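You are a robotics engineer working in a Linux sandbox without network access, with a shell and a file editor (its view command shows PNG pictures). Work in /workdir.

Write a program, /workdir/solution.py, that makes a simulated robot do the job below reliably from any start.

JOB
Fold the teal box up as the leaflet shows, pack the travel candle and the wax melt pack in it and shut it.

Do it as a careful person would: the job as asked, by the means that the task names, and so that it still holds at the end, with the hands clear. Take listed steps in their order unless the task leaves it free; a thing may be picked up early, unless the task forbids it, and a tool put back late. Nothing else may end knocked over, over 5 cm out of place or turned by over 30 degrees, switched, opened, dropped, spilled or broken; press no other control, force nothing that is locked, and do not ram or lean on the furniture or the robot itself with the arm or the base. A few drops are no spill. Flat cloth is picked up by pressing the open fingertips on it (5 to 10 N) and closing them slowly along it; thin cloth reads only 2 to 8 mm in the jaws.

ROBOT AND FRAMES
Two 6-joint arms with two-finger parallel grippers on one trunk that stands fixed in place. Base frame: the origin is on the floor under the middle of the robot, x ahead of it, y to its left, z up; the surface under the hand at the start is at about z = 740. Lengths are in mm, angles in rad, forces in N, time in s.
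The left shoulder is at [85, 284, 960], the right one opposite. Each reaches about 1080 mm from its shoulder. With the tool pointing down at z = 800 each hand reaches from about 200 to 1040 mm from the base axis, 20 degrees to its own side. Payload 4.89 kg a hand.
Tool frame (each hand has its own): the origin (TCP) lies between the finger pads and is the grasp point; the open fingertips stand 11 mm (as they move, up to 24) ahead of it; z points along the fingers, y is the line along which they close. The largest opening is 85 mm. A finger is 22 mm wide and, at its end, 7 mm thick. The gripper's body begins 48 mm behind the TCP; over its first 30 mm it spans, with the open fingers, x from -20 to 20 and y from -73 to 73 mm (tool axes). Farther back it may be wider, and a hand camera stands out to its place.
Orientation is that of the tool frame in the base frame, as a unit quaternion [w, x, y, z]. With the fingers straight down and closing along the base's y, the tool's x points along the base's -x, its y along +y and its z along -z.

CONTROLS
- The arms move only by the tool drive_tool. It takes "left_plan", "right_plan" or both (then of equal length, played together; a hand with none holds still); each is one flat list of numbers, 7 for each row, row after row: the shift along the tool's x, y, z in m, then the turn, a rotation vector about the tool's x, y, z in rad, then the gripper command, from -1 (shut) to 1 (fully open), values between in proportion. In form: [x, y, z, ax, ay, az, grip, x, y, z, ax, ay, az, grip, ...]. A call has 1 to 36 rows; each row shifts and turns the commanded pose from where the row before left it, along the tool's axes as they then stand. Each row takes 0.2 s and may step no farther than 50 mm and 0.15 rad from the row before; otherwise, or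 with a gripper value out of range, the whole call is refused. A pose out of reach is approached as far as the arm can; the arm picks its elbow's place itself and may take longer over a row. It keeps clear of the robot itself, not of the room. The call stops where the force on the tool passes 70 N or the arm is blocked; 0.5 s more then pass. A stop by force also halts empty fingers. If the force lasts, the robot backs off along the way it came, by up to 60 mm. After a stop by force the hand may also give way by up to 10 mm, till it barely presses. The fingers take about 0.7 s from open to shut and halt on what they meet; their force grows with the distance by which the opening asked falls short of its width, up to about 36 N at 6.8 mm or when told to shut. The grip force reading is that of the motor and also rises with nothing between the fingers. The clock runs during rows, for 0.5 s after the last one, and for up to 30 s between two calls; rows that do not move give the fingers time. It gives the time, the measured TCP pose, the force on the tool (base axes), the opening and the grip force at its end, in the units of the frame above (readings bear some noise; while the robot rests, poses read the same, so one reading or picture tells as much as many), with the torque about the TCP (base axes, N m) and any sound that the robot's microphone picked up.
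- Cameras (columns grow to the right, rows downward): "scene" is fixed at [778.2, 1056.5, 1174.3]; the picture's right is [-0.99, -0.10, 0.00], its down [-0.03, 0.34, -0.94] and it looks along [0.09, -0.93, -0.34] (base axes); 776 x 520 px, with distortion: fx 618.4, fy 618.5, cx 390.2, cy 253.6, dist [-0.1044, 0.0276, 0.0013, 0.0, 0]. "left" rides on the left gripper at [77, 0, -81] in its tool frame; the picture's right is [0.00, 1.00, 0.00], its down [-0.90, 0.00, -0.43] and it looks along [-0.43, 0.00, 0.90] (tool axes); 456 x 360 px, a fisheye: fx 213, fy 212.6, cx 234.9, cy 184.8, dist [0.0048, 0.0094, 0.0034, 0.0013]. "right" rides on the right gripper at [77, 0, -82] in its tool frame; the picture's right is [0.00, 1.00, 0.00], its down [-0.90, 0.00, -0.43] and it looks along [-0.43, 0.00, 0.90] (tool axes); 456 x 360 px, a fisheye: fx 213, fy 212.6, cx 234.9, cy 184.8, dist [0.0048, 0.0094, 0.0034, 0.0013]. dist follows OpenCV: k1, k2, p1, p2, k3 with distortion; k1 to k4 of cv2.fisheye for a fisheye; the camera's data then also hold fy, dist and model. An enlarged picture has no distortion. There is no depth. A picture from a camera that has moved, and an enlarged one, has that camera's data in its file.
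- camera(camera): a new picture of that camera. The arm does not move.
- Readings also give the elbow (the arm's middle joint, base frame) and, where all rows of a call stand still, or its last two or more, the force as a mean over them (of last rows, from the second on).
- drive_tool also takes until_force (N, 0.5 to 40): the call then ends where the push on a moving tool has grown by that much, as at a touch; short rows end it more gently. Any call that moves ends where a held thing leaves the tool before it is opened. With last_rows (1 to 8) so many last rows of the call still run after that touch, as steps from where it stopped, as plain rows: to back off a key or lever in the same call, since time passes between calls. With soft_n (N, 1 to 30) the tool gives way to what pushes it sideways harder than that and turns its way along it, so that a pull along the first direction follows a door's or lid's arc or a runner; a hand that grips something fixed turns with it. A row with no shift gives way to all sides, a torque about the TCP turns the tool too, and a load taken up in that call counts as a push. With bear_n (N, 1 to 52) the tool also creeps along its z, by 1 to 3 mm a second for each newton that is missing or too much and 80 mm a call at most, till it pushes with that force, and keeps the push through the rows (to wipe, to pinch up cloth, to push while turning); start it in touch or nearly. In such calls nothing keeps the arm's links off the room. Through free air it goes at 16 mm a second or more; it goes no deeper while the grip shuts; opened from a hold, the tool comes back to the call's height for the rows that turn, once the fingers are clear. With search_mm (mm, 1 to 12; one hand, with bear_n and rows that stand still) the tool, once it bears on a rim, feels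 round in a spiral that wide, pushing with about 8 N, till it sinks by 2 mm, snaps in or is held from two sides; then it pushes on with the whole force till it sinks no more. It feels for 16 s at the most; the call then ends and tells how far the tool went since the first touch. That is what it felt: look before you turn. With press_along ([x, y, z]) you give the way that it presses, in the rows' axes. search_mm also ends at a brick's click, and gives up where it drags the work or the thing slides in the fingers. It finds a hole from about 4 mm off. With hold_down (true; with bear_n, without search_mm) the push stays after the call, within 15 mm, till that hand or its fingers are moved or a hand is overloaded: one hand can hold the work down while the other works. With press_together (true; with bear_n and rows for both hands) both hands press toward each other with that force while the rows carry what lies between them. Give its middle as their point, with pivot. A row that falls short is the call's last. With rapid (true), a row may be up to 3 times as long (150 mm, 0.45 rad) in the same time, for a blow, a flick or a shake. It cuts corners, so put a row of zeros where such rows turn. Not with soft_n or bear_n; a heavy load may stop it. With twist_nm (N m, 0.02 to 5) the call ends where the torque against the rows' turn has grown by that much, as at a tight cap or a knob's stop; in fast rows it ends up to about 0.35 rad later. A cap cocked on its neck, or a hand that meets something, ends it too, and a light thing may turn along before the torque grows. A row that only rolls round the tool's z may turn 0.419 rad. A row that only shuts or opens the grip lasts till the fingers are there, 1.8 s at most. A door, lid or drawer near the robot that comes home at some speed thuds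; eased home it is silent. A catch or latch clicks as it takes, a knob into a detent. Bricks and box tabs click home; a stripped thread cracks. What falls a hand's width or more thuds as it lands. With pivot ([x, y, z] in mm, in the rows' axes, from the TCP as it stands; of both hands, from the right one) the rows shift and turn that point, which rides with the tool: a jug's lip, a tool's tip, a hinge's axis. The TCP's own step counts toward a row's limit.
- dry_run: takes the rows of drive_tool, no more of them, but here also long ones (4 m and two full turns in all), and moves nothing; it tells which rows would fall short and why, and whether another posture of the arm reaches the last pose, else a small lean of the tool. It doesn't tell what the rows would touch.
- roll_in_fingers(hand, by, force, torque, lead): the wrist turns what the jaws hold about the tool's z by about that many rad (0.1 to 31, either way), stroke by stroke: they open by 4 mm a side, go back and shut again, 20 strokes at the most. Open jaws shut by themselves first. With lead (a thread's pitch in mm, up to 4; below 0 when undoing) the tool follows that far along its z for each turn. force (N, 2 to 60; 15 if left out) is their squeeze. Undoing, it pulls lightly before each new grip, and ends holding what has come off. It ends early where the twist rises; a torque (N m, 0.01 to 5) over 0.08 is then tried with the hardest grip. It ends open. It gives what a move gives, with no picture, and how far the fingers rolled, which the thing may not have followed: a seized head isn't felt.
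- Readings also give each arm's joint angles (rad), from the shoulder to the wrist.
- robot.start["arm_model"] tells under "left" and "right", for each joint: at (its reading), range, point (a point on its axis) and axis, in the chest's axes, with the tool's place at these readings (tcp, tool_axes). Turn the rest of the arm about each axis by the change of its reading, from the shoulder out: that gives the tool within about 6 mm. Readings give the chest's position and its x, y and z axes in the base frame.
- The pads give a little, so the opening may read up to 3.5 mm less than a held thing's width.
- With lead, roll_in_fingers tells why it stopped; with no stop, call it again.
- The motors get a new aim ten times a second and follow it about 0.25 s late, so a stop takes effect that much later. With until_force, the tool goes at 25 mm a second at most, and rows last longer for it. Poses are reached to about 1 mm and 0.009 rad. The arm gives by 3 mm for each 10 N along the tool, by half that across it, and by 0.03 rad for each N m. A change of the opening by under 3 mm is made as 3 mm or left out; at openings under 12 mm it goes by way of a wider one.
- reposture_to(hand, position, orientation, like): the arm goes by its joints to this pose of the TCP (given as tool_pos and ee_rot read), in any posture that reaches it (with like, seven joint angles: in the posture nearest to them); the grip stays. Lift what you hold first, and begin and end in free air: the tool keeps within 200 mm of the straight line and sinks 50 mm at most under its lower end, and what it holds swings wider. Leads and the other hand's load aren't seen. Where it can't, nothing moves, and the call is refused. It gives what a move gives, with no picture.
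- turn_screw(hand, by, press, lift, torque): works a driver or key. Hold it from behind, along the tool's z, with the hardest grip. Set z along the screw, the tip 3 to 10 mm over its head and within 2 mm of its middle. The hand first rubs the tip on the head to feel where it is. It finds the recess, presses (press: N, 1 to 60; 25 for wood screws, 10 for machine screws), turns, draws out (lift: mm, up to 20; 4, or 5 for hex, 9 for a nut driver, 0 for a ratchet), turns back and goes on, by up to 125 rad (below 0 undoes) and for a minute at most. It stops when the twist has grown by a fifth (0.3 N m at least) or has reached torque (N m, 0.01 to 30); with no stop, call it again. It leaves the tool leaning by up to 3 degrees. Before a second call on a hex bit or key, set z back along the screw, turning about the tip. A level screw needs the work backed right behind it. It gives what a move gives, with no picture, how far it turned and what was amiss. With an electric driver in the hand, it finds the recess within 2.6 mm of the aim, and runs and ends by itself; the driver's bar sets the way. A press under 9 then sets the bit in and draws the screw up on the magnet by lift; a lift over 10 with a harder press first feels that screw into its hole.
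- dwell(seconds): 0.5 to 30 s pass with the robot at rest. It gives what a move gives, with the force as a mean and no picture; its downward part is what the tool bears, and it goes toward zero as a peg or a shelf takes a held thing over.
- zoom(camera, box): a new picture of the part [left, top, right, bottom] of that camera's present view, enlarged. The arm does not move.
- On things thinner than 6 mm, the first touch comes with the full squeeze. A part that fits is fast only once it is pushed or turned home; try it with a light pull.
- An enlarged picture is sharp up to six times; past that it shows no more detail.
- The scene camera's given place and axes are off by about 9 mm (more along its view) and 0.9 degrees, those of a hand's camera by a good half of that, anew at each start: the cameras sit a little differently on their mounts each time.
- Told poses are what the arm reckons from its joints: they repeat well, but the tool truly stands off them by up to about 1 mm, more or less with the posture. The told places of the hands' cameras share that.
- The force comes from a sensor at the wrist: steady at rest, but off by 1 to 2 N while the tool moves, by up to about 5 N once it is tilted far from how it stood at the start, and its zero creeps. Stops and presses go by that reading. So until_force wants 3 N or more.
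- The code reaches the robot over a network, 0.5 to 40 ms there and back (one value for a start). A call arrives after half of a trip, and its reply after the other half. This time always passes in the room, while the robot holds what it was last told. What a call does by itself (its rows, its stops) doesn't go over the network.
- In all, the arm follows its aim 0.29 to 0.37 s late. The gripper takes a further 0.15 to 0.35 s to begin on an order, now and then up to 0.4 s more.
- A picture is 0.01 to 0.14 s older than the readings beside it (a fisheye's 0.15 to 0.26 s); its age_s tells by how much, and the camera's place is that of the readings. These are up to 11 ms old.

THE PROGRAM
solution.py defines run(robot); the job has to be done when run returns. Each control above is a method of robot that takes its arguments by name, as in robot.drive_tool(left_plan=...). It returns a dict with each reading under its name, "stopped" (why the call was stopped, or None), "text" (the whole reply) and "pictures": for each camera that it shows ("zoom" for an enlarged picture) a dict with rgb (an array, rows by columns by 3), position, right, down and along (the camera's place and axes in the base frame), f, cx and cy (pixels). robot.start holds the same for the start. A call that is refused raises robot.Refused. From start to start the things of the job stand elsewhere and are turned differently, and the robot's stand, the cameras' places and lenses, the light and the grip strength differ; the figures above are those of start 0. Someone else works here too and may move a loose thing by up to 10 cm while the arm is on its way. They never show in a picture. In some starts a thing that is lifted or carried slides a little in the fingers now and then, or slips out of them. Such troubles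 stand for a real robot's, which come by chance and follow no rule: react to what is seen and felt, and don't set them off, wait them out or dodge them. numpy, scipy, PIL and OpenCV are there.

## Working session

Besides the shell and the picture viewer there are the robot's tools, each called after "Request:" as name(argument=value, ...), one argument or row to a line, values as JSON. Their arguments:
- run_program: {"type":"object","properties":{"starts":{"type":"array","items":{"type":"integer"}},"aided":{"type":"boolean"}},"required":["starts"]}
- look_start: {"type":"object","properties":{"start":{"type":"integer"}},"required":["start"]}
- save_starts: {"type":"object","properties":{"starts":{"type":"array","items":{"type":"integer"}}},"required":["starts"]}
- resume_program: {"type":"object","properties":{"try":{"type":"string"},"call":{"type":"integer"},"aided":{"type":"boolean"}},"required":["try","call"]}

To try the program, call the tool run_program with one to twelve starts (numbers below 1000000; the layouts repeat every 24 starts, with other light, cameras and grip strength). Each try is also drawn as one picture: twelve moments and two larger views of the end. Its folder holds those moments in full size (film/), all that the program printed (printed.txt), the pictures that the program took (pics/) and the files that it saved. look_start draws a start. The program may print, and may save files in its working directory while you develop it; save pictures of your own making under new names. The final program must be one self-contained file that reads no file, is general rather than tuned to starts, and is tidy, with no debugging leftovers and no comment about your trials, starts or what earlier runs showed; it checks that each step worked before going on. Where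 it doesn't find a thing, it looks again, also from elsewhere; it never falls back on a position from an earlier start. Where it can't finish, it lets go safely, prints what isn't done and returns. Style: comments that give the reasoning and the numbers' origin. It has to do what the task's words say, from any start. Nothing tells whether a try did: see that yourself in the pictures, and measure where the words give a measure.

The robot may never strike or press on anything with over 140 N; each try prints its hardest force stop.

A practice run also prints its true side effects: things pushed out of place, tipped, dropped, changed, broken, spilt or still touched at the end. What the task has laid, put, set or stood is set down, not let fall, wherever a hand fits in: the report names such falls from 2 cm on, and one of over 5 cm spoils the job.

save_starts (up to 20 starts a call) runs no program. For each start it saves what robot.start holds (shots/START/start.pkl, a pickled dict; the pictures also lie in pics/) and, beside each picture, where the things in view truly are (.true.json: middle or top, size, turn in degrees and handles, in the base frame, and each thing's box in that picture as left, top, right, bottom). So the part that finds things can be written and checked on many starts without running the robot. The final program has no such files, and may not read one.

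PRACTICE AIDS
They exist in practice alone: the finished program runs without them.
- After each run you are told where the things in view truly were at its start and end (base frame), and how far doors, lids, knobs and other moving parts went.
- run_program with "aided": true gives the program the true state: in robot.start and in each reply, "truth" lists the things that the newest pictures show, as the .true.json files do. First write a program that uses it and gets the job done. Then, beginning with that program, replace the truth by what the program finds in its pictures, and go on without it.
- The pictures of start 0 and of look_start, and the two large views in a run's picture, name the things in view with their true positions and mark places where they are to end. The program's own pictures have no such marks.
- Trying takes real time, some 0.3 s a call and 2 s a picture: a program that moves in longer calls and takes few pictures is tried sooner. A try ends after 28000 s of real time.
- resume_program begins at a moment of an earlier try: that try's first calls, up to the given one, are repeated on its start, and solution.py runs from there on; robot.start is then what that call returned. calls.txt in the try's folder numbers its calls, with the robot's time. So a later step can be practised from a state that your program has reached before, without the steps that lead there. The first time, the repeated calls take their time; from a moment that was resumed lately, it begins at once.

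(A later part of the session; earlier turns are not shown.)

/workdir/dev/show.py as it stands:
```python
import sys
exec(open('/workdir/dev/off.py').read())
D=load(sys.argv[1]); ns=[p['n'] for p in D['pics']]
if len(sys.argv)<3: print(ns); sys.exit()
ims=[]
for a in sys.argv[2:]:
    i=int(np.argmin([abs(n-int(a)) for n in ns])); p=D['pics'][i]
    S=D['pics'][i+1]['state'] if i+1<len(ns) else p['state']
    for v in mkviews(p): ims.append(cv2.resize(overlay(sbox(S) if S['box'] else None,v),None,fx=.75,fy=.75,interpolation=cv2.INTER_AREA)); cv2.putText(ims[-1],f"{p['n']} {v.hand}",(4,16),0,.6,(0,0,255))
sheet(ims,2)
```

Request:
run_program(
  starts=[13,1,19,9],
  aided=true,
)

```text
start 13: the program ran to its end; ended at 746 s after 391 calls; force stops 0; side effects: wax melt pack was let fall 4 cm into its place; picture: runs/044_start13/film.png
truly, at the start (base frame, mm): teal box middle [777.0, 95.0, 741.0], turned 22.0 degrees; travel candle middle [1005.0, 93.0, 754.0], turned 119.0 degrees; teal box inside top [776.0, 96.0, 743.0], turned 22.0 degrees; wax melt pack middle [1002.0, -79.0, 751.0], turned 88.0 degrees; teal box lid flap middle [686.0, 316.0, 741.0], turned to 0.0 degrees (shut 90.0, open 0.0); teal box lid middle [714.0, 247.0, 741.0], turned to -0.0 degrees (shut 90.0, open 0.0); teal box right lid wing middle [799.0, 284.0, 741.0], turned to 0.0 degrees (shut 90.0, open 0.0); teal box left lid wing middle [628.0, 215.0, 741.0], turned to 0.0 degrees (shut 90.0, open 0.0); teal box back wall middle [744.0, 173.0, 741.0], turned to -0.0 degrees (shut 90.0, open 0.0); teal box left front ear middle [715.0, -24.0, 741.0], turned to -0.0 degrees (shut 90.0, open 0.0); teal box right back ear middle [839.0, 211.0, 741.0],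 turned to 0.0 degrees (shut 90.0, open 0.0); teal box left back ear middle [650.0, 134.0, 741.0], turned to 0.0 degrees (shut 90.0, open 0.0); teal box inner wall middle [826.0, -27.0, 741.0], turned to 0.0 degrees (shut 90.0, open 0.0); teal box wall top middle [818.0, -6.0, 741.0], turned to -0.0 degrees (shut 90.0, open 0.0); teal box front wall middle [809.0, 16.0, 741.0], turned to -0.0 degrees (shut 90.0, open 0.0); teal box right side middle [871.0, 133.0, 741.0], turned to 0.0 degrees (shut 90.0, open 0.0)
truly, at the end (base frame, mm): teal box inside top [748.0, -28.0, 743.0], turned 0.0 degrees; teal box wall top middle [748.0, -91.0, 783.0], turned to 84.8 degrees (shut 90.0, open 0.0); teal box front wall middle [748.0, -94.0, 762.0], turned to 89.3 degrees (shut 90.0, open 0.0); teal box lid flap middle [748.0, -82.0, 770.0], turned to 87.5 degrees (shut 90.0, open 0.0); teal box inner wall middle [748.0, -87.0, 763.0], turned to 94.1 degrees (shut 90.0, open 0.0); teal box back wall middle [748.0, 36.0, 762.0], turned to 86.8 degrees (shut 90.0, open 0.0); teal box lid middle [748.0, -22.0, 784.0], turned to 91.5 degrees (shut 90.0, open 0.0); teal box left lid wing middle [672.0, -25.0, 769.0], turned to 93.8 degrees (shut 90.0, open 0.0); teal box left side middle [666.0, -30.0, 762.0], turned to 89.4 degrees (shut 90.0, open 0.0); teal box right side middle [830.0, -30.0, 762.0], turned to 88.9 degrees (shut 90.0, open 0.0)
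truly, parts that move: teal box lid flap turns from 90 (shut) to 0 (open) degrees: 0 at the start, 0 to 99.9 on the way, 87.5 at the end; teal box lid turns from 90 (shut) to 0 (open) degrees: -0 at the start, -2 to 91.5 on the way, 91.5 at the end; teal box right lid wing turns from 90 (shut) to 0 (open) degrees: 0 at the start, 0 to 164.3 on the way, 95.2 at the end; teal box left lid wing turns from 90 (shut) to 0 (open) degrees: 0 at the start, 0 to 162 on the way, 93.8 at the end; teal box back wall turns from 90 (shut) to 0 (open) degrees: -0 at the start, -0.3 to 90.6 on the way, 86.8 at the end; teal box left front ear turns from 90 (shut) to 0 (open) degrees: -0 at the start, -51.5 to 152.9 on the way, 89.5 at the end; teal box right back ear turns from 90 (shut) to 0 (open) degrees: 0 at the start, -41.3 to 153.6 on the way, 89.2 at the end; teal box left back ear turns from 90 (shut) to 0 (open) degrees: 0 at the start, -51.5 to 153.4 on the way, 89.3 at the end
,-1) R(-328,92,199)w0 F(0,-0,0) box(781,-2,90) BW45 LID1 LW94 RW95 FL55
c368 t681 loc (153,-3,-270) sup0.93/466 err(-0.7,0.2,-0.1) LB88[84] RB88[83] WT85[88] BW45 LID1 LW94[24] RW95[93] FL55[52]
   c369 t686 L(3,-59,58)w28 F(0,1,-0) R(-327,92,199)w0 F(1,-1,-0) box(781,-2,90) BW45 LID1 LW94 RW95 FL55
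   c370 t688 L(3,-60,22)w28 F(-0,1,0) R(-328,93,199)w0 F(1,-1,-0) box(781,-2,90) BW45 LID1 LW94 RW95 FL55
   c371 t690 L(3,-61,21)w10 F(1,0,-0) R(-328,91,199)w0 F(0,-0,-0) box(780,-2,90) BW44 LID1 LW94 RW95 FL55
   c372 t695 L(4,-61,21)w10 F(0,1,-1) R(-60,-301,199)w0 F(0,1,-0) box(748,-29,0) BW44 LID0 LW94 RW95 FL55
   c373 t697 L(4,-61,22)w28 F(0,1,-1) R(-59,-301,199)w0 F(1,1,-0) box(748,-29,0) BW44 LID0 LW94 RW95 FL55
   c374 t698 L(4,-61,169)w28 F(-0,0,-1) R(-59,-301,199)w0 F(-0,1,0) box(748,-29,0) BW44 LID0 LW94 RW95 FL55
   c375 t702 L(-59,360,200)w0 F(-0,0,-1) R(-61,-300,200)w0 F(-0,0,-1) box(748,-29,0) BW44 LID0 LW94 RW95 FL55
c377 t702 loc (119,-28,-360) sup0.81/397 err(-1.1,1.3,0.1) LB88[66] WT85[88] BW44[46] LID0 LW94[54] RW95[98] FL55[51]
   c378 t707 L(-2,232,57)w55 F(-1,1,-1) R(-1,-74,29)w30 F(-1,-1,-0) box(748,-28,0) BW44 LID0 LW94 RW95 FL55
   c379 t710 L(-0,88,71)w55 F(-0,3,-1) R(-1,-74,30)w30 F(-1,-1,-0) box(748,-28,0) BW87 LID4 LW94 RW95 FL55
   c380 t713 L(-0,43,53)w55 F(-1,4,0) R(-1,-74,30)w30 F(-2,-2,-0) box(748,-28,0) BW91 LID57 LW94 RW95 FL55
   c381 t716 L(-0,46,52)w55 F(-1,1,1) R(-1,-68,93)w30 F(-0,-0,0) box(748,-31,0) BW91 LID56 LW94 RW95 FL57
   c382 t719 L(-0,44,53)w55 F(-0,3,0) R(-1,-55,74)w30 F(-1,-3,1) box(748,-29,0) BW88 LID61 LW94 RW95 FL100
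   c383 t723 L(0,40,47)w56 F(-0,3,4) R(-1,-63,46)w30 F(0,-2,-2) box(748,-28,0) BW89 LID77 LW94 RW95 FL95
   c384 t725 L(0,40,47)w56 F(-0,2,4) R(-2,-90,53)w30 F(-0,-0,-1) box(748,-28,0) BW89 LID77 LW94 RW95 FL95
   c385 t726 L(-0,39,41)w55 F(0,1,0) R(-1,-89,53)w30 F(-0,-0,-1) box(748,-28,0) BW89 LID90 LW94 RW95 FL90
   c386 t731 L(0,40,41)w55 F(-0,1,0) R(-1,-88,53)w30 F(-0,-0,-1) box(748,-29,0) BW88 LID90 LW94 RW95 FL89
   c387 t737 L(0,101,160)w55 F(-0,0,-1) R(-1,-147,135)w30 F(-1,-0,-1) box(748,-30,0) BW87 LID92 LW94 RW95 FL88
   c388 t741 L(-61,359,201)w0 F(-0,-0,-1) R(-60,-300,201)w0 F(-1,1,-0) box(748,-30,0) BW87 LID92 LW94 RW95 FL88
   c389 t746 L(-61,359,201)w0 F(-0,-0,-1) R(-60,-300,201)w0 F(-0,1,-1) box(748,-30,0) BW87 LID92 LW94 RW95 FL88
c391 t746 loc (119,-29,-360) sup0.85/438 err(-1.3,0.8,0.3) LB89[66] RB89[84] WT85[88] BW87[89] LID92 LW94[79] FL88[96]
## done c391 t746 real2830

start 1: the program ran to its end; ended at 471 s after 270 calls; force stops 0; side effects: none; picture: runs/044_start1/film.png
truly, at the start (base frame, mm): teal box middle [758.0, 51.0, 741.0], turned 20.0 degrees; travel candle middle [919.0, 281.0, 754.0], turned -113.0 degrees; teal box inside top [758.0, 52.0, 743.0], turned 20.0 degrees; wax melt pack middle [1036.0, 7.0, 751.0], turned -150.0 degrees; teal box lid flap middle [675.0, 275.0, 741.0], turned to 0.0 degrees (shut 90.0, open 0.0); teal box right lid wing middle [786.0, 239.0, 741.0], turned to 0.0 degrees (shut 90.0, open 0.0); teal box lid middle [701.0, 205.0, 741.0], turned to -0.0 degrees (shut 90.0, open 0.0); teal box left lid wing middle [614.0, 175.0, 741.0], turned to 0.0 degrees (shut 90.0, open 0.0); teal box right back ear middle [824.0, 165.0, 741.0], turned to 0.0 degrees (shut 90.0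, open 0.0); teal box back wall middle [729.0, 130.0, 741.0], turned to -0.0 degrees (shut 90.0, open 0.0); teal box left front ear middle [693.0, -66.0, 741.0], turned to -0.0 degrees (shut 90.0, open 0.0); teal box left back ear middle [634.0, 94.0, 741.0], turned to 0.0 degrees (shut 90.0, open 0.0); teal box right side middle [854.0, 86.0, 741.0], turned to 0.0 degrees (shut 90.0, open 0.0); teal box left side middle [663.0, 15.0, 741.0], turned to 0.0 degrees (shut 90.0, open 0.0); leaflet middle [1103.0, 351.0, 873.0], turned -91.0 degrees; teal box inner wall middle [805.0, -73.0, 741.0], turned to 0.0 degrees (shut 90.0, open 0.0)
truly, at the end (base frame, mm): teal box middle [729.0, -2.0, 741.0], turned 90.0 degrees; travel candle middle [685.0, 400.0, 754.0], turned -112.0 degrees; teal box inside top [727.0, -2.0, 743.0], turned 90.0 degrees; wax melt pack middle [769.0, 519.0, 751.0], turned -131.0 degrees; teal box wall top middle [790.0, -2.0, 783.0], turned to 83.3 degrees (shut 90.0, open 0.0); teal box inner wall middle [786.0, -2.0, 763.0], turned to 95.6 degrees (shut 90.0, open 0.0); teal box front wall middle [793.0, -1.0, 762.0], turned to 89.3 degrees (shut 90.0, open 0.0); teal box left side middle [729.0, -83.0, 762.0], turned to 90.6 degrees (shut 90.0, open 0.0); teal box left back ear middle [669.0, -60.0, 762.0], turned to 90.2 degrees (shut 90.0, open 0.0); teal box right front ear middle [789.0, 54.0, 762.0], turned to 89.5 degrees (shut 90.0, open 0.0); teal box right side middle [728.0, 79.0, 762.0], turned to 90.5 degrees (shut 90.0, open 0.0); teal box right back ear middle [668.0, 56.0, 762.0], turned to 90.0 degrees (shut 90.0, open 0.0); teal box back wall middle [644.0, -2.0, 742.0], turned to 0.0 degrees (shut 90.0, open 0.0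); teal box lid middle [565.0, -3.0, 741.0], turned to -0.0 degrees (shut 90.0, open 0.0); teal box right lid wing middle [561.0, 89.0, 742.0], turned to 0.0 degrees (shut 90.0, open 0.0); teal box left lid wing middle [563.0, -95.0, 741.0], turned to 0.0 degrees (shut 90.0, open 0.0)
truly, parts that move: teal box lid flap turns from 90 (shut) to 0 (open) degrees: 0 at the start, 0 to 0 on the way, 0 at the end; teal box right lid wing turns from 90 (shut) to 0 (open) degrees: 0 at the start, 0 to 0 on the way, 0 at the end; teal box lid turns from 90 (shut) to 0 (open) degrees: -0 at the start, -0 to -0 on the way, -0 at the end; teal box left lid wing turns from 90 (shut) to 0 (open) degrees: 0 at the start, 0 to 0 on the way, 0 at the end; teal box right back ear turns from 90 (shut) to 0 (open) degrees: 0 at the start, -60 to 156.9 on the way, 90 at the end; teal box back wall turns from 90 (shut) to 0 (open) degrees: -0 at the start, -0.2 to 0.1 on the way, 0 at the end; teal box left front ear turns from 90 (shut) to 0 (open) degrees: -0 at the start, -62.7 to 151.9 on the way, 89.5 at the end; teal box left back ear turns from 90 (shut) to 0 (open) degrees: 0 at the start, -62.6 to 157.4 on the way, 90.2 at the end
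,-0 z11
## 1 put the goods aside c10 t14 real50
   c17 picked travel candle left w52.8 F17.5 lean0
   c24 items tra[687.0, 398.0] err[2.0, -2.0] z14 wax[1039.0, 5.0] err[3.0, -2.0],-0 z11
   c51 picked wax melt pack left w41.5 F16.8 lean45
   c58 items tra[687.0, 398.0] err[2.0, -2.0] z14 wax[768.0, 518.0] err[-1.0, -1.0],-1 z11
## 2 raise the sides c58 t70 real232
c67 t74 loc (180,51,20) sup0.95/565 err(-0.4,0.3,0.5)
c76 t91 loc (105,-45,-7) sup0.92/592 err(-0.4,1.3,0.4)
c90 t114 loc (50,-33,-64) sup0.93/466 err(-0.2,-0.8,0.7)
c103 t132 loc (10,-5,-87) sup0.92/430 err(-0.0,-0.1,-0.1)
c116 t147 loc (9,-1,-90) sup0.88/506 err(0.2,0.8,-0.5)
c131 t182 loc (11,-1,-90) sup0.90/668 err(0.7,0.7,0.5) RS89 RF-28 RB-28
c146 t215 loc (12,-1,-89) sup0.96/666 err(0.3,1.1,-0.4) LS90 RS89 LF-30 RF-28 LB-30 RB-28
## 3 turn in the front ears c146 t215 real866
c161 t246 loc (13,-1,-89) sup0.97/648 err(0.5,0.9,-0.3) LS83 RS89 LF87 RF-28 LB-30 RB-28
c176 t278 loc (13,-1,-89) sup0.95/641 err(1.0,1.3,-0.3) LS83 RS83 LF87 RF88 LB-30 RB-28
## 4 roll the front wall over c176 t278 real1072
## 5 press its tabs home c196 t324 real1214
c208 t354 loc (150,-2,-270) sup0.93/512 err(0.0,-0.5,0.4) LB-30 RB-28
   c213 HEARD click, click
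## 6 turn in the back ears c215 t366 real1335
c230 t399 loc (151,-2,-270) sup0.84/583 err(-0.1,-1.3,0.4) LB90[93] RB-28 WT83[88] IW96[92]
c245 t432 loc (152,-2,-270) sup0.83/571 err(-0.1,-1.0,0.4) LB90[93] RB90 WT83[88] IW96[92]
## 7 raise the back wall c245 t432 real1623
   c250 TROUBLE at hold:987 < hold:1322 < lift_lid:1118 < <lambda>:1125 < until:1024 < raise_back:1125
c250 t437 trouble (151,-2,-270) err(-0.4,0.5,0.4) LB90[93] RB90 WT83[88] IW96[92]
Could not raise the back wall: the box has been moved
c255 t446 loc (151,-2,-270) sup0.92/506 err(-0.4,0.3,0.4) LB90[86] RB90[88] WT83[88] IW96[92]
   c260 TROUBLE at hold:987 < hold:1322 < lift_lid:1118 < <lambda>:1125 < until:1024 < raise_back:1125
c260 t454 trouble (151,-2,-270) err(-0.4,0.5,0.4) LB90[93] RB90 WT83[88] IW96[92]
Could not raise the back wall: the box has been moved
c265 t463 loc (151,-2,-270) sup0.91/492 err(0.3,0.1,0.5) LB90[86] RB90 WT83[88] IW96[92]
   c270 TROUBLE at hold:987 < hold:1322 < lift_lid:1118 < <lambda>:1125 < until:1024 < raise_back:1125
c270 t471 trouble (150,-3,-270) err(-0.5,0.6,0.3) LB90[93] RB90 WT83[88] IW96[92]
FAILED RuntimeError('the box has been moved')
one:1352 < attempt:1247 < run:1354
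c270 t471 end (150,-3,-270) err(-0.5,0.6,0.3) LB90[93] RB90 WT83[88] IW96[92]

start 19: the program ran to its end; ended at 663 s after 321 calls; force stops 0; side effects: travel candle was let fall 3 cm into its place; wax melt pack was let fall 4 cm into its place; picture: runs/044_start19/film.png
truly, at the start (base frame, mm): teal box middle [720.0, -17.0, 741.0], turned -99.0 degrees; travel candle middle [789.0, 356.0, 754.0], turned 40.0 degrees; teal box inside top [722.0, -18.0, 743.0], turned -99.0 degrees; wax melt pack middle [746.0, -217.0, 751.0], turned -139.0 degrees; teal box right front ear middle [618.0, -105.0, 741.0], turned to -0.0 degrees (shut 90.0, open 0.0); teal box right side middle [704.0, -118.0, 741.0], turned to 0.0 degrees (shut 90.0, open 0.0); teal box left front ear middle [651.0, 97.0, 741.0], turned to -0.0 degrees (shut 90.0, open 0.0); teal box right back ear middle [787.0, -131.0, 741.0], turned to 0.0 degrees (shut 90.0, open 0.0); teal box wall top middle [613.0, 0.0, 741.0], turned to -0.0 degrees (shut 90.0, open 0.0); teal box front wall middle [636.0, -4.0, 741.0], turned to -0.0 degrees (shut 90.0, open 0.0); teal box inner wall middle [589.0, 3.0, 741.0], turned to 0.0 degrees (shut 90.0, open 0.0); teal box left side middle [736.0, 83.0, 741.0], turned to 0.0 degrees (shut 90.0, open 0.0); teal box right lid wing middle [870.0, -135.0, 741.0], turned to 0.0 degrees (shut 90.0, open 0.0); teal box back wall middle [804.0, -31.0, 741.0], turned to -0.0 degrees (shut 90.0, open 0.0); teal box left back ear middle [819.0, 70.0, 741.0], turned to 0.0 degrees (shut 90.0, open 0.0)
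truly, at the end (base frame, mm): teal box middle [600.0, -29.0, 741.0], turned 0.0 degrees; teal box inside top [600.0, -27.0, 743.0], turned 0.0 degrees; wax melt pack middle [566.0, -20.0, 754.0], turned 175.0 degrees; teal box wall top middle [599.0, -90.0, 783.0], turned to 84.6 degrees (shut 90.0, open 0.0); teal box front wall middle [599.0, -93.0, 762.0], turned to 89.3 degrees (shut 90.0, open 0.0); teal box lid flap middle [599.0, -81.0, 771.0], turned to 87.8 degrees (shut 90.0, open 0.0); teal box inner wall middle [599.0, -86.0, 763.0], turned to 94.4 degrees (shut 90.0, open 0.0); teal box back wall middle [600.0, 37.0, 762.0], turned to 86.7 degrees (shut 90.0, open 0.0); teal box lid middle [600.0, -21.0, 785.0], turned to 90.9 degrees (shut 90.0, open 0.0); teal box left lid wing middle [523.0, -24.0, 770.0], turned to 93.3 degrees (shut 90.0, open 0.0); teal box left side middle [518.0, -29.0, 762.0], turned to 88.7 degrees (shut 90.0, open 0.0); teal box right side middle [681.0, -29.0, 762.0], turned to 90.5 degrees (shut 90.0, open 0.0)
truly, parts that move: teal box right front ear turns from 90 (shut) to 0 (open) degrees: -0 at the start, -62 to 155 on the way, 89.5 at the end; teal box right side turns from 90 (shut) to 0 (open) degrees: 0 at the start, 0 to 155.6 on the way, 90.5 at the end; teal box left front ear turns from 90 (shut) to 0 (open) degrees: -0 at the start, -42.5 to 156.4 on the way, 89.5 at the end; teal box right back ear turns from 90 (shut) to 0 (open) degrees: 0 at the start, -61.9 to 154.2 on the way, 89.3 at the end; teal box wall top turns from 90 (shut) to 0 (open) degrees: -0 at the start, -0 to 98.5 on the way, 84.6 at the end; teal box front wall turns from 90 (shut) to 0 (open) degrees: -0 at the start, -0.1 to 90.8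 on the way, 89.3 at the end; teal box inner wall turns from 90 (shut) to 0 (open) degrees: 0 at the start, 0 to 108 on the way, 94.4 at the end; teal box left side turns from 90 (shut) to 0 (open) degrees: 0 at the start, 0 to 150.1 on the way, 88.7 at the end
14
## 10 shut the lid c295 t595 real2216
   c296 t597 L(328,101,200)w0 F(-0,0,0) R(-332,91,200)w0 F(-0,-1,0) box(637,1,89) BW45 LID1 LW93 RW94 FL43
c298 t597 loc (159,3,-271) sup0.93/420 err(1.6,-2.5,0.4) LB88[84] RB88[84] BW45 LID1 LW93[91] RW94[90] FL43[38]
   c299 t602 L(6,-63,57)w28 F(0,-0,1) R(-332,91,200)w0 F(0,-0,0) box(637,1,89) BW45 LID1 LW93 RW94 FL43
   c300 t604 L(6,-63,22)w28 F(0,0,0) R(-332,91,200)w0 F(-0,-0,0) box(637,1,89) BW45 LID1 LW93 RW94 FL43
   c301 t606 L(5,-61,21)w10 F(0,-0,1) R(-333,93,200)w0 F(0,-0,0) box(639,2,89) BW44 LID0 LW93 RW94 FL43
   c302 t610 L(4,-62,21)w10 F(0,1,0) R(-60,-301,200)w0 F(0,0,-0) box(600,-29,0) BW44 LID0 LW93 RW94 FL43
   c303 t612 L(4,-61,22)w28 F(0,0,0) R(-60,-300,200)w0 F(0,0,0) box(600,-30,0) BW44 LID0 LW93 RW94 FL43
   c304 t614 L(5,-61,170)w28 F(-0,0,-0) R(-60,-300,200)w0 F(0,0,0) box(600,-30,0) BW44 LID0 LW93 RW94 FL43
   c305 t618 L(-59,359,200)w0 F(0,-0,0) R(-59,-300,200)w0 F(0,0,0) box(600,-30,0) BW44 LID0 LW93 RW94 FL43
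c307 t618 loc (120,-28,-360) sup0.88/383 err(0.6,1.8,-0.1) LB88[84] WT85[88] BW44[46] LID0[-3] LW93 RW94 FL43[41]
   c308 t623 L(-0,232,57)w55 F(-0,1,1) R(1,-74,30)w30 F(1,-0,0) box(600,-28,0) BW44 LID0 LW93 RW94 FL43
   c309 t626 L(2,88,71)w55 F(-0,2,2) R(2,-74,30)w30 F(0,-0,1) box(599,-28,0) BW87 LID4 LW93 RW94 FL46
   c310 t629 L(1,43,53)w55 F(0,3,2) R(1,-75,30)w30 F(0,-2,0) box(600,-28,0) BW91 LID57 LW93 RW94 FL46
   c311 t633 L(1,45,53)w55 F(-0,1,3) R(-0,-70,98)w30 F(1,0,1) box(600,-30,0) BW91 LID57 LW93 RW94 FL48
   c312 t635 L(1,44,53)w55 F(-0,4,1) R(1,-55,74)w30 F(1,-3,2) box(600,-29,0) BW87 LID62 LW93 RW94 FL99
   c313 t640 L(1,38,47)w55 F(-1,3,5) R(1,-65,46)w30 F(1,-2,-1) box(600,-27,0) BW90 LID74 LW93 RW94 FL97
   c314 t642 L(2,38,47)w55 F(-1,3,4) R(0,-91,53)w30 F(1,1,0) box(600,-27,0) BW90 LID75 LW93 RW94 FL97
   c315 t643 L(1,38,42)w55 F(-1,2,4) R(0,-90,53)w30 F(1,1,0) box(600,-28,0) BW90 LID87 LW93 RW94 FL92
   c316 t648 L(1,38,41)w55 F(-0,2,3) R(0,-90,53)w30 F(1,1,0) box(600,-28,0) BW90 LID88 LW93 RW94 FL92
   c317 t654 L(0,100,160)w55 F(0,0,0) R(0,-149,136)w30 F(1,1,-0) box(600,-29,0) BW87 LID91 LW93 RW94 FL88
   c318 t658 L(-60,360,199)w0 F(-0,-0,0) R(-60,-302,200)w0 F(0,0,-0) box(600,-29,0) BW87 LID91 LW93 RW94 FL88
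   c319 t663 L(-60,360,199)w0 F(0,-0,0) R(-60,-302,200)w0 F(0,0,-0) box(600,-29,0) BW87 LID91 LW93 RW94 FL88
c321 t663 loc (119,-28,-360) sup0.95/398 err(0.4,1.4,-0.1) LB89[84] RB89[84] WT85[88] BW87 LID91 LW93[97] FL88[27]
## done c321 t663 real2519

start 9: the program ran to its end; ended at 81 s after 52 calls; force stops 0; side effects: none; picture: runs/044_start9/film.png
truly, at the start (base frame, mm): teal box middle [666.0, -178.0, 741.0], turned 139.0 degrees; travel candle middle [949.0, -58.0, 754.0], turned 122.0 degrees; teal box inside top [665.0, -179.0, 743.0], turned 139.0 degrees; wax melt pack middle [957.0, -256.0, 751.0], turned -150.0 degrees; teal box lid flap middle [510.0, -359.0, 741.0], turned to 0.0 degrees (shut 90.0, open 0.0); teal box lid middle [559.0, -303.0, 741.0], turned to -0.0 degrees (shut 90.0, open 0.0); teal box right lid wing middle [487.0, -244.0, 741.0], turned to 0.0 degrees (shut 90.0, open 0.0); teal box left lid wing middle [627.0, -365.0, 741.0], turned to 0.0 degrees (shut 90.0, open 0.0); teal box back wall middle [611.0, -242.0, 741.0], turned to -0.0 degrees (shut 90.0, open 0.0); teal box right back ear middle [534.0, -175.0, 741.0], turned to 0.0 degrees (shut 90.0, open 0.0); teal box left back ear middle [688.0, -308.0, 741.0], turned to 0.0 degrees (shut 90.0, open 0.0); teal box right side middle [589.0, -111.0, 741.0], turned to 0.0 degrees (shut 90.0, open 0.0); teal box right front ear middle [645.0, -46.0, 741.0], turned to -0.0 degrees (shut 90.0, open 0.0); teal box left side middle [743.0, -245.0, 741.0], turned to 0.0 degrees (shut 90.0, open 0.0); teal box front wall middle [721.0, -114.0, 741.0], turned to -0.0 degrees (shut 90.0, open 0.0); teal box wall top middle [737.0, -96.0, 741.0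], turned to -0.0 degrees (shut 90.0, open 0.0)
truly, at the end (base frame, mm): teal box middle [666.0, -178.0, 741.0], turned 139.0 degrees; travel candle middle [714.0, -462.0, 754.0], turned 122.0 degrees; teal box inside top [665.0, -179.0, 743.0], turned 139.0 degrees; wax melt pack middle [959.0, -255.0, 751.0], turned -150.0 degrees; teal box left front ear middle [800.0, -179.0, 741.0], turned to -0.0 degrees (shut 90.0, open 0.0); teal box left side middle [743.0, -245.0, 741.0], turned to 0.0 degrees (shut 90.0, open 0.0); teal box inner wall middle [752.0, -78.0, 741.0], turned to -0.0 degrees (shut 90.0, open 0.0); teal box wall top middle [737.0, -96.0, 741.0], turned to -0.0 degrees (shut 90.0, open 0.0); teal box left back ear middle [688.0, -308.0, 741.0], turned to 0.0 degrees (shut 90.0, open 0.0); teal box front wall middle [721.0, -114.0, 741.0], turned to -0.0 degrees (shut 90.0, open 0.0); teal box back wall middle [611.0, -242.0, 741.0], turned to -0.0 degrees (shut 90.0, open 0.0); teal box left lid wing middle [627.0, -365.0, 741.0], turned to 0.0 degrees (shut 90.0, open 0.0); leaflet middle [931.0, 427.0, 873.0], turned -91.0 degrees; ink pad middle [1190.0, -550.0, 748.0], turned -94.0 degrees; teal box right front ear middle [645.0, -46.0, 741.0], turned to -0.0 degrees (shut 90.0, open 0.0); teal box right side middle [589.0, -111.0, 741.0], turned to 0.0 degrees (shut 90.0, open 0.0)
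truly, parts that move: teal box lid flap turns from 90 (shut) to 0 (open) degrees: 0 at the start, 0 to 0 on the way, 0 at the end; teal box lid turns from 90 (shut) to 0 (open) degrees: -0 at the start, -0 to -0 on the way, -0 at the end; teal box right lid wing turns from 90 (shut) to 0 (open) degrees: 0 at the start, 0 to 0 on the way, 0 at the end; teal box left lid wing turns from 90 (shut) to 0 (open) degrees: 0 at the start, 0 to 0 on the way, 0 at the end; teal box back wall turns from 90 (shut) to 0 (open) degrees: -0 at the start, -0 to -0 on the way, -0 at the end; teal box right back ear turns from 90 (shut) to 0 (open) degrees: 0 at the start, 0 to 0 on the way, 0 at the end; teal box left back ear turns from 90 (shut) to 0 (open) degrees: 0 at the start, 0 to 0 on the way, 0 at the end; teal box right side turns from 90 (shut) to 0 (open) degrees: 0 at the start, 0 to 0 on the way, 0 at the end
## 0 find the box and the goods c0 t0 real0
c10 t14 survey edge 529.0 (135,-179,139) err(0.9,1.6,0.2)
   mounts {'left': [1.5, -2.6, -2.4, -0.2, -0.8, -0.2], 'right': [0.8, 0.1, -0.5, 0.4, 0.6, 0.4]}
   c10 items tra[953.0, -55.0] err[4.0, 3.0] z14 wax[960.0, -257.0] err[3.0, -1.0],-1 z11
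## 1 put the goods aside c10 t14 real48
   c19 picked travel candle right w52.4 F18.0 lean15
   c26 items tra[717.0, -460.0] err[3.0, 2.0] z14 wax[960.0, -257.0] err[3.0, -1.0],-1 z11
   c34 picked wax melt pack right w41.6 F15.0 lean15
   c34 TROUBLE at target:802 < fetch:766 < fetch:1335 < park:811 < clear_the_way:818
c34 t55 trouble (135,-179,139) err(0.9,1.6,0.2)
Could not put the goods aside: there is no room to put the wax melt pack aside
c39 t63 loc (136,-178,139) sup0.96/359 err(0.5,1.0,0.1)
   c46 picked wax melt pack right w41.2 F14.7 lean0
   c46 TROUBLE at target:802 < fetch:766 < fetch:1335 < park:811 < clear_the_way:818
c46 t75 trouble (136,-178,139) err(0.5,1.0,0.1)
Could not put the goods aside: there is no room to put the wax melt pack aside
c51 t80 loc (133,-178,139) sup0.85/172 err(2.9,2.4,-0.4)
   c52 TROUBLE at rest:689 < clear_the_way:815
c52 t82 trouble (133,-178,139) err(2.9,2.4,-0.4)
FAILED RuntimeError('an arm was stopped: row 1 (row 1: joint 3 at its end (1 is at the shoulder); short by 9.0 mm and 0.0 rad)')
one:1352 < attempt:1247 < run:1354
c52 t82 end (133,-178,139) err(2.9,2.4,-0.4)
```

```bash
cd /workdir; for r in 13 19; do sed -n '/^## 6/,/^## 10/p' runs/044_start$r/printed.txt | cut -c1-210; done; sed -n '/^## 0/,/^## 6/p' runs/044_start19/printed.txt | cut -c1-200; python3 dev/show.py 044_start19
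```

```text
## 6 turn in the back ears c207 t354 real1239
c222 t384 loc (149,-2,-270) sup0.85/574 err(-0.3,1.8,0.3) LB88[92] RB-18 WT85[88]
c237 t415 loc (149,-2,-270) sup0.85/571 err(-0.4,1.6,0.2) LB88[92] RB88[91] WT85[88]
## 7 raise the back wall c237 t415 real1430
c253 t450 loc (150,-2,-270) sup0.84/472 err(0.1,2.2,0.5) LB88 RB88 WT85[88] BW40 LID1
## 8 fold the lid's wings and flap c253 t450 real1596
c280 t505 loc (152,-2,-270) sup0.92/617 err(-0.0,0.2,0.1) LB88 RB88[84] WT85[88] BW8 LID0 LW94
c295 t536 loc (152,-2,-270) sup0.88/616 err(0.0,-0.3,0.2) LB88 RB88[84] WT85[88] BW9 LID0 LW94 RW95
c309 t564 loc (153,-2,-269) sup0.84/579 err(0.2,-0.1,0.7) LB88 RB88[84] WT85[88] BW10 LID0 LW94[6] RW95 FL55
c325 t602 loc (151,-2,-270) sup0.77/473 err(0.1,1.6,0.3) LB88 RB88 WT85[88] BW45[49] LID1[-3] LW94[25] RW95 FL55
## 9 pack the candle and the wax melts c325 t602 real2270
   c335 picked travel candle left w52.7 F6.3 lean0
   c341 items tra[775.0, 37.0] err[1.0, 4.0] z17 wax[737.0, -340.0] err[4.0, -1.0],0 z11
   c359 picked wax melt pack right w41.5 F8.2 lean0
   c365 items tra[775.0, 37.0] err[1.0, 4.0] z17 wax[776.0, -37.0] err[3.0, -1.0],-1 z14
## 10 shut the lid c365 t680 real2558
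## 6 turn in the back ears c149 t290 real1054
c164 t320 loc (152,1,-270) sup0.85/568 err(0.1,1.3,0.1) LB88 RB-30
c179 t350 loc (152,1,-270) sup0.85/561 err(-0.3,0.8,0.1) LB88 RB88
## 7 raise the back wall c179 t350 real1241
c195 t385 loc (153,1,-270) sup0.87/482 err(-0.2,1.0,-0.1) LB88 RB88 BW41[37] LID1[3]
## 8 fold the lid's wings and flap c195 t385 real1357
c222 t442 loc (152,2,-270) sup0.90/593 err(0.7,2.5,-0.1) LB88 RB88 BW8[4] LID0[4] LW93[90]
c237 t473 loc (153,1,-270) sup0.91/617 err(0.4,2.0,-0.1) LB88 RB88 BW9[4] LID0[5] LW93[91] RW94[91]
c251 t499 loc (153,2,-270) sup0.91/624 err(0.7,1.8,0.0) LB88[86] RB88 BW10[5] LID0[5] LW93[91] RW94[91] FL54
c267 t538 loc (156,1,-271) sup0.87/500 err(0.2,0.4,0.2) LB88 RB88 BW45[40] LID1[5] LW93[91] RW94[91] FL43
## 9 pack the candle and the wax melts c267 t538 real2025
   c277 picked travel candle left w52.8 F21.3 lean0
   c283 items tra[631.0, 38.0] err[-2.0, 5.0] z17 wax[590.0, -340.0] err[2.0, -3.0],0 z11
   c289 picked wax melt pack right w42.0 F9.4 lean0
   c295 items tra[631.0, 38.0] err[-2.0, 5.0] z17 wax[633.0, -33.0] err[5.0, -1.0],-1 z14
## 10 shut the lid c295 t595 real2216
## 0 find the box and the goods c0 t0 real0
c10 t14 survey edge 481.0 (240,-17,-99) err(0.1,1.2,-0.1)
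   mounts {'left': [8.2, 7.2, -7.3, 0.8, -1.3, -0.0], 'right': [-4.6, 2.5, 1.4, 0.8, -0.4, 0.0]}
   c10 items tra[792.0, 355.0] err[3.0, -1.0] z14 wax[746.0, -218.0] err[-0.0, -1.0],0 z11
## 1 put the goods aside c10 t14 real52
   c17 picked wax melt pack right w41.7 F9.6 lean0
   c24 items tra[792.0, 355.0] err[3.0, -1.0] z14 wax[590.0, -340.0] err[2.0, -3.0],0 z11
## 2 raise the sides c24 t42 real122
c28 t45 loc (241,-17,-99) sup0.81/433 err(-0.7,2.2,-0.2)
c37 t62 loc (28,-1,-89) sup0.80/502 err(-0.5,1.0,-0.5)
c50 t76 loc (11,0,-90) sup0.81/466 err(-0.2,1.9,0.2)
c65 t110 loc (11,1,-90) sup0.82/679 err(-0.2,0.7,-0.0) RS90[85] RF-30 RB-30[-32]
c80 t143 loc (12,-0,-90) sup0.93/665 err(0.3,0.8,0.1) LS87[84] RS90[86] LF-19 RF-30 LB-19[-21] RB-30[-32]
## 3 turn in the front ears c80 t143 real564
c95 t174 loc (12,-0,-90) sup0.93/659 err(-0.8,-0.0,0.2) LS80[77] RS90[86] LF89 RF-30 LB-19[-21] RB-30[-32]
c110 t204 loc (13,-0,-90) sup0.91/654 err(-0.5,0.7,0.1) LS80[76] RS82[78] LF89 RF89 LB-19[-21] RB-30[-32]
## 4 roll the front wall over c110 t204 real783
## 5 press its tabs home c130 t248 real940
c133 t253 loc (15,1,-91) sup0.97/463 err(-1.5,2.0,0.2) LB-19[-22] RB-30[-32]
c142 t278 loc (152,2,-270) sup0.97/475 err(0.5,-2.1,-0.0) LB-19[-23] RB-30[-32]
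c145 t282 loc (149,1,-270) sup0.78/584 err(-0.1,0.6,-0.2) LB-19 RB-30[-32]
   c147 HEARD click, click
## 6 turn in the back ears c149 t290 real1054
[4, 7, 10, 14, 23, 28, 37, 41, 50, 53, 55, 65, 68, 70, 80, 83, 85, 95, 98, 100, 110, 113, 115, 130, 133, 142, 145, 152, 154, 164, 167, 169, 179, 182, 184, 195, 198, 200, 210, 212, 222, 225, 227, 237, 240, 242, 251, 254, 256, 267, 270, 274, 282, 286, 294, 298, 307, 321]
```

View /workdir/runs/044_start19/film.png

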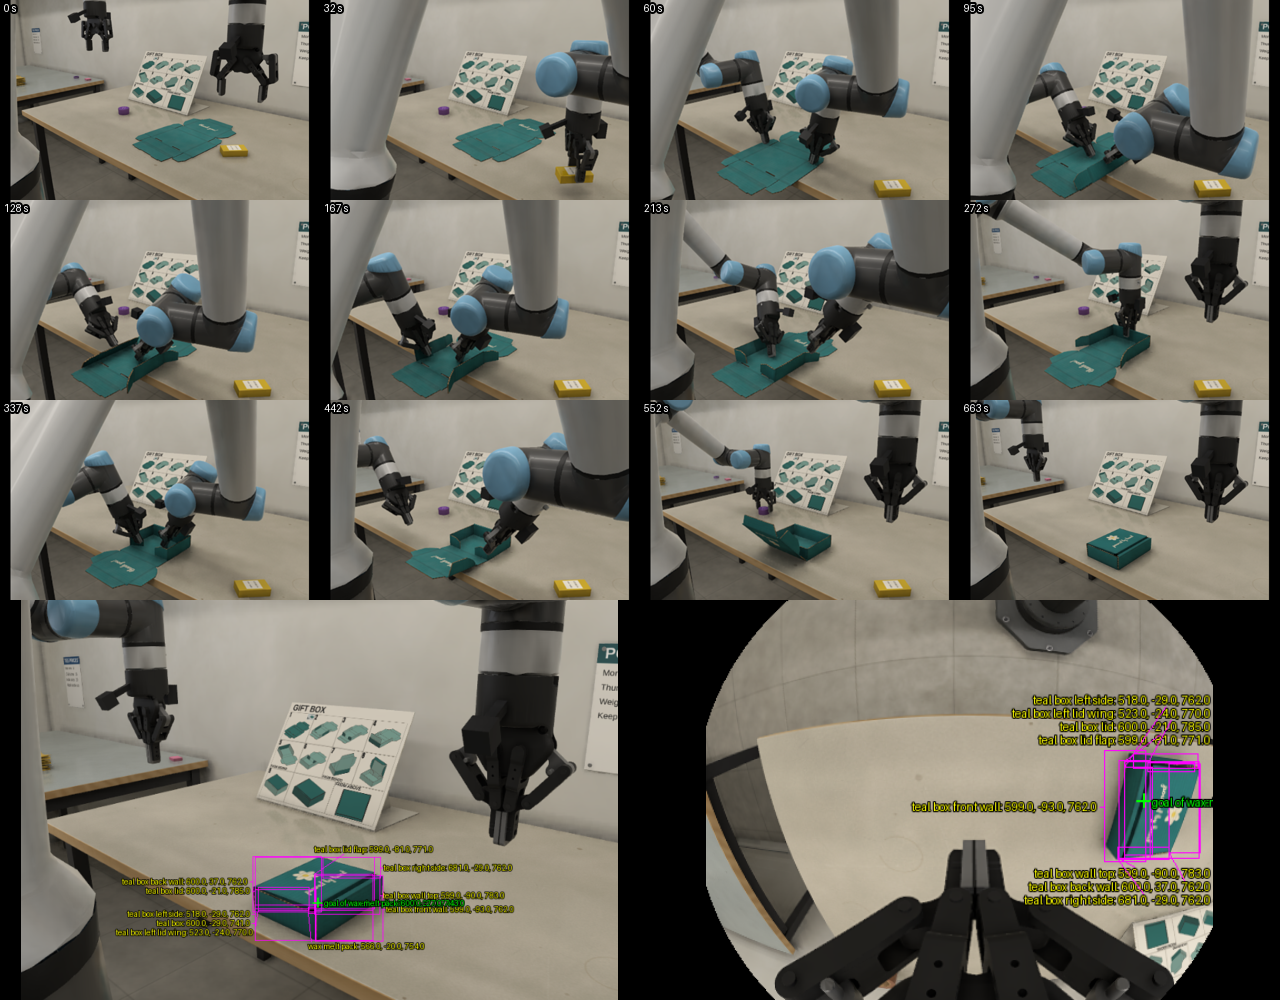

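```bash
cd /workdir; ls; wc -l sol/*.py; cat dev/build.sh
```

```text
__pycache__
dev
pics
runs
shots
sol
solution.py
start0
## ctx4: final code in sol/{a_geometry,b_vision,c_arms,d_job}.py ; dev/build.sh [shim] -> solution.py ; dev/off.py = offline helpers (overlay, sheet); dev/dbg.py = shim (logs vs truth, dumps views)
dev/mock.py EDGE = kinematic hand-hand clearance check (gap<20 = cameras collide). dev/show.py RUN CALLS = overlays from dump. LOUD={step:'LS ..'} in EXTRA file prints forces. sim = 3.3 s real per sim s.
  202 sol/a_geometry.py
  295 sol/b_vision.py
  108 sol/c_arms.py
  657 sol/d_job.py
 1262 total
#!/bin/bash
# build.sh            -> final solution
# build.sh dbg [LAST] [run FIRST] -> with debug shim (optionally resuming state of step FIRST from run)
cd /workdir; cat sol/[a-d]_*.py > solution.py
if [ "$1" = dbg ]; then cat dev/dbg.py >> solution.py; echo "LAST=${2:-99}" >> solution.py
 if [ -n "$3" ]; then python3 -c "
import pickle,glob
n,S=pickle.load(open(glob.glob('runs/$3/**/dump.pkl',recursive=True)[0],'rb'))['states'][$4]
open('solution.py','a').write(f'FIRST,STATE,CALL0=$4,{S},{n}\n'); print('resume call',n)"; fi
 [ -n "$EXTRA" ] && cat $EXTRA >> solution.py
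fi
python3 -m py_compile solution.py
```

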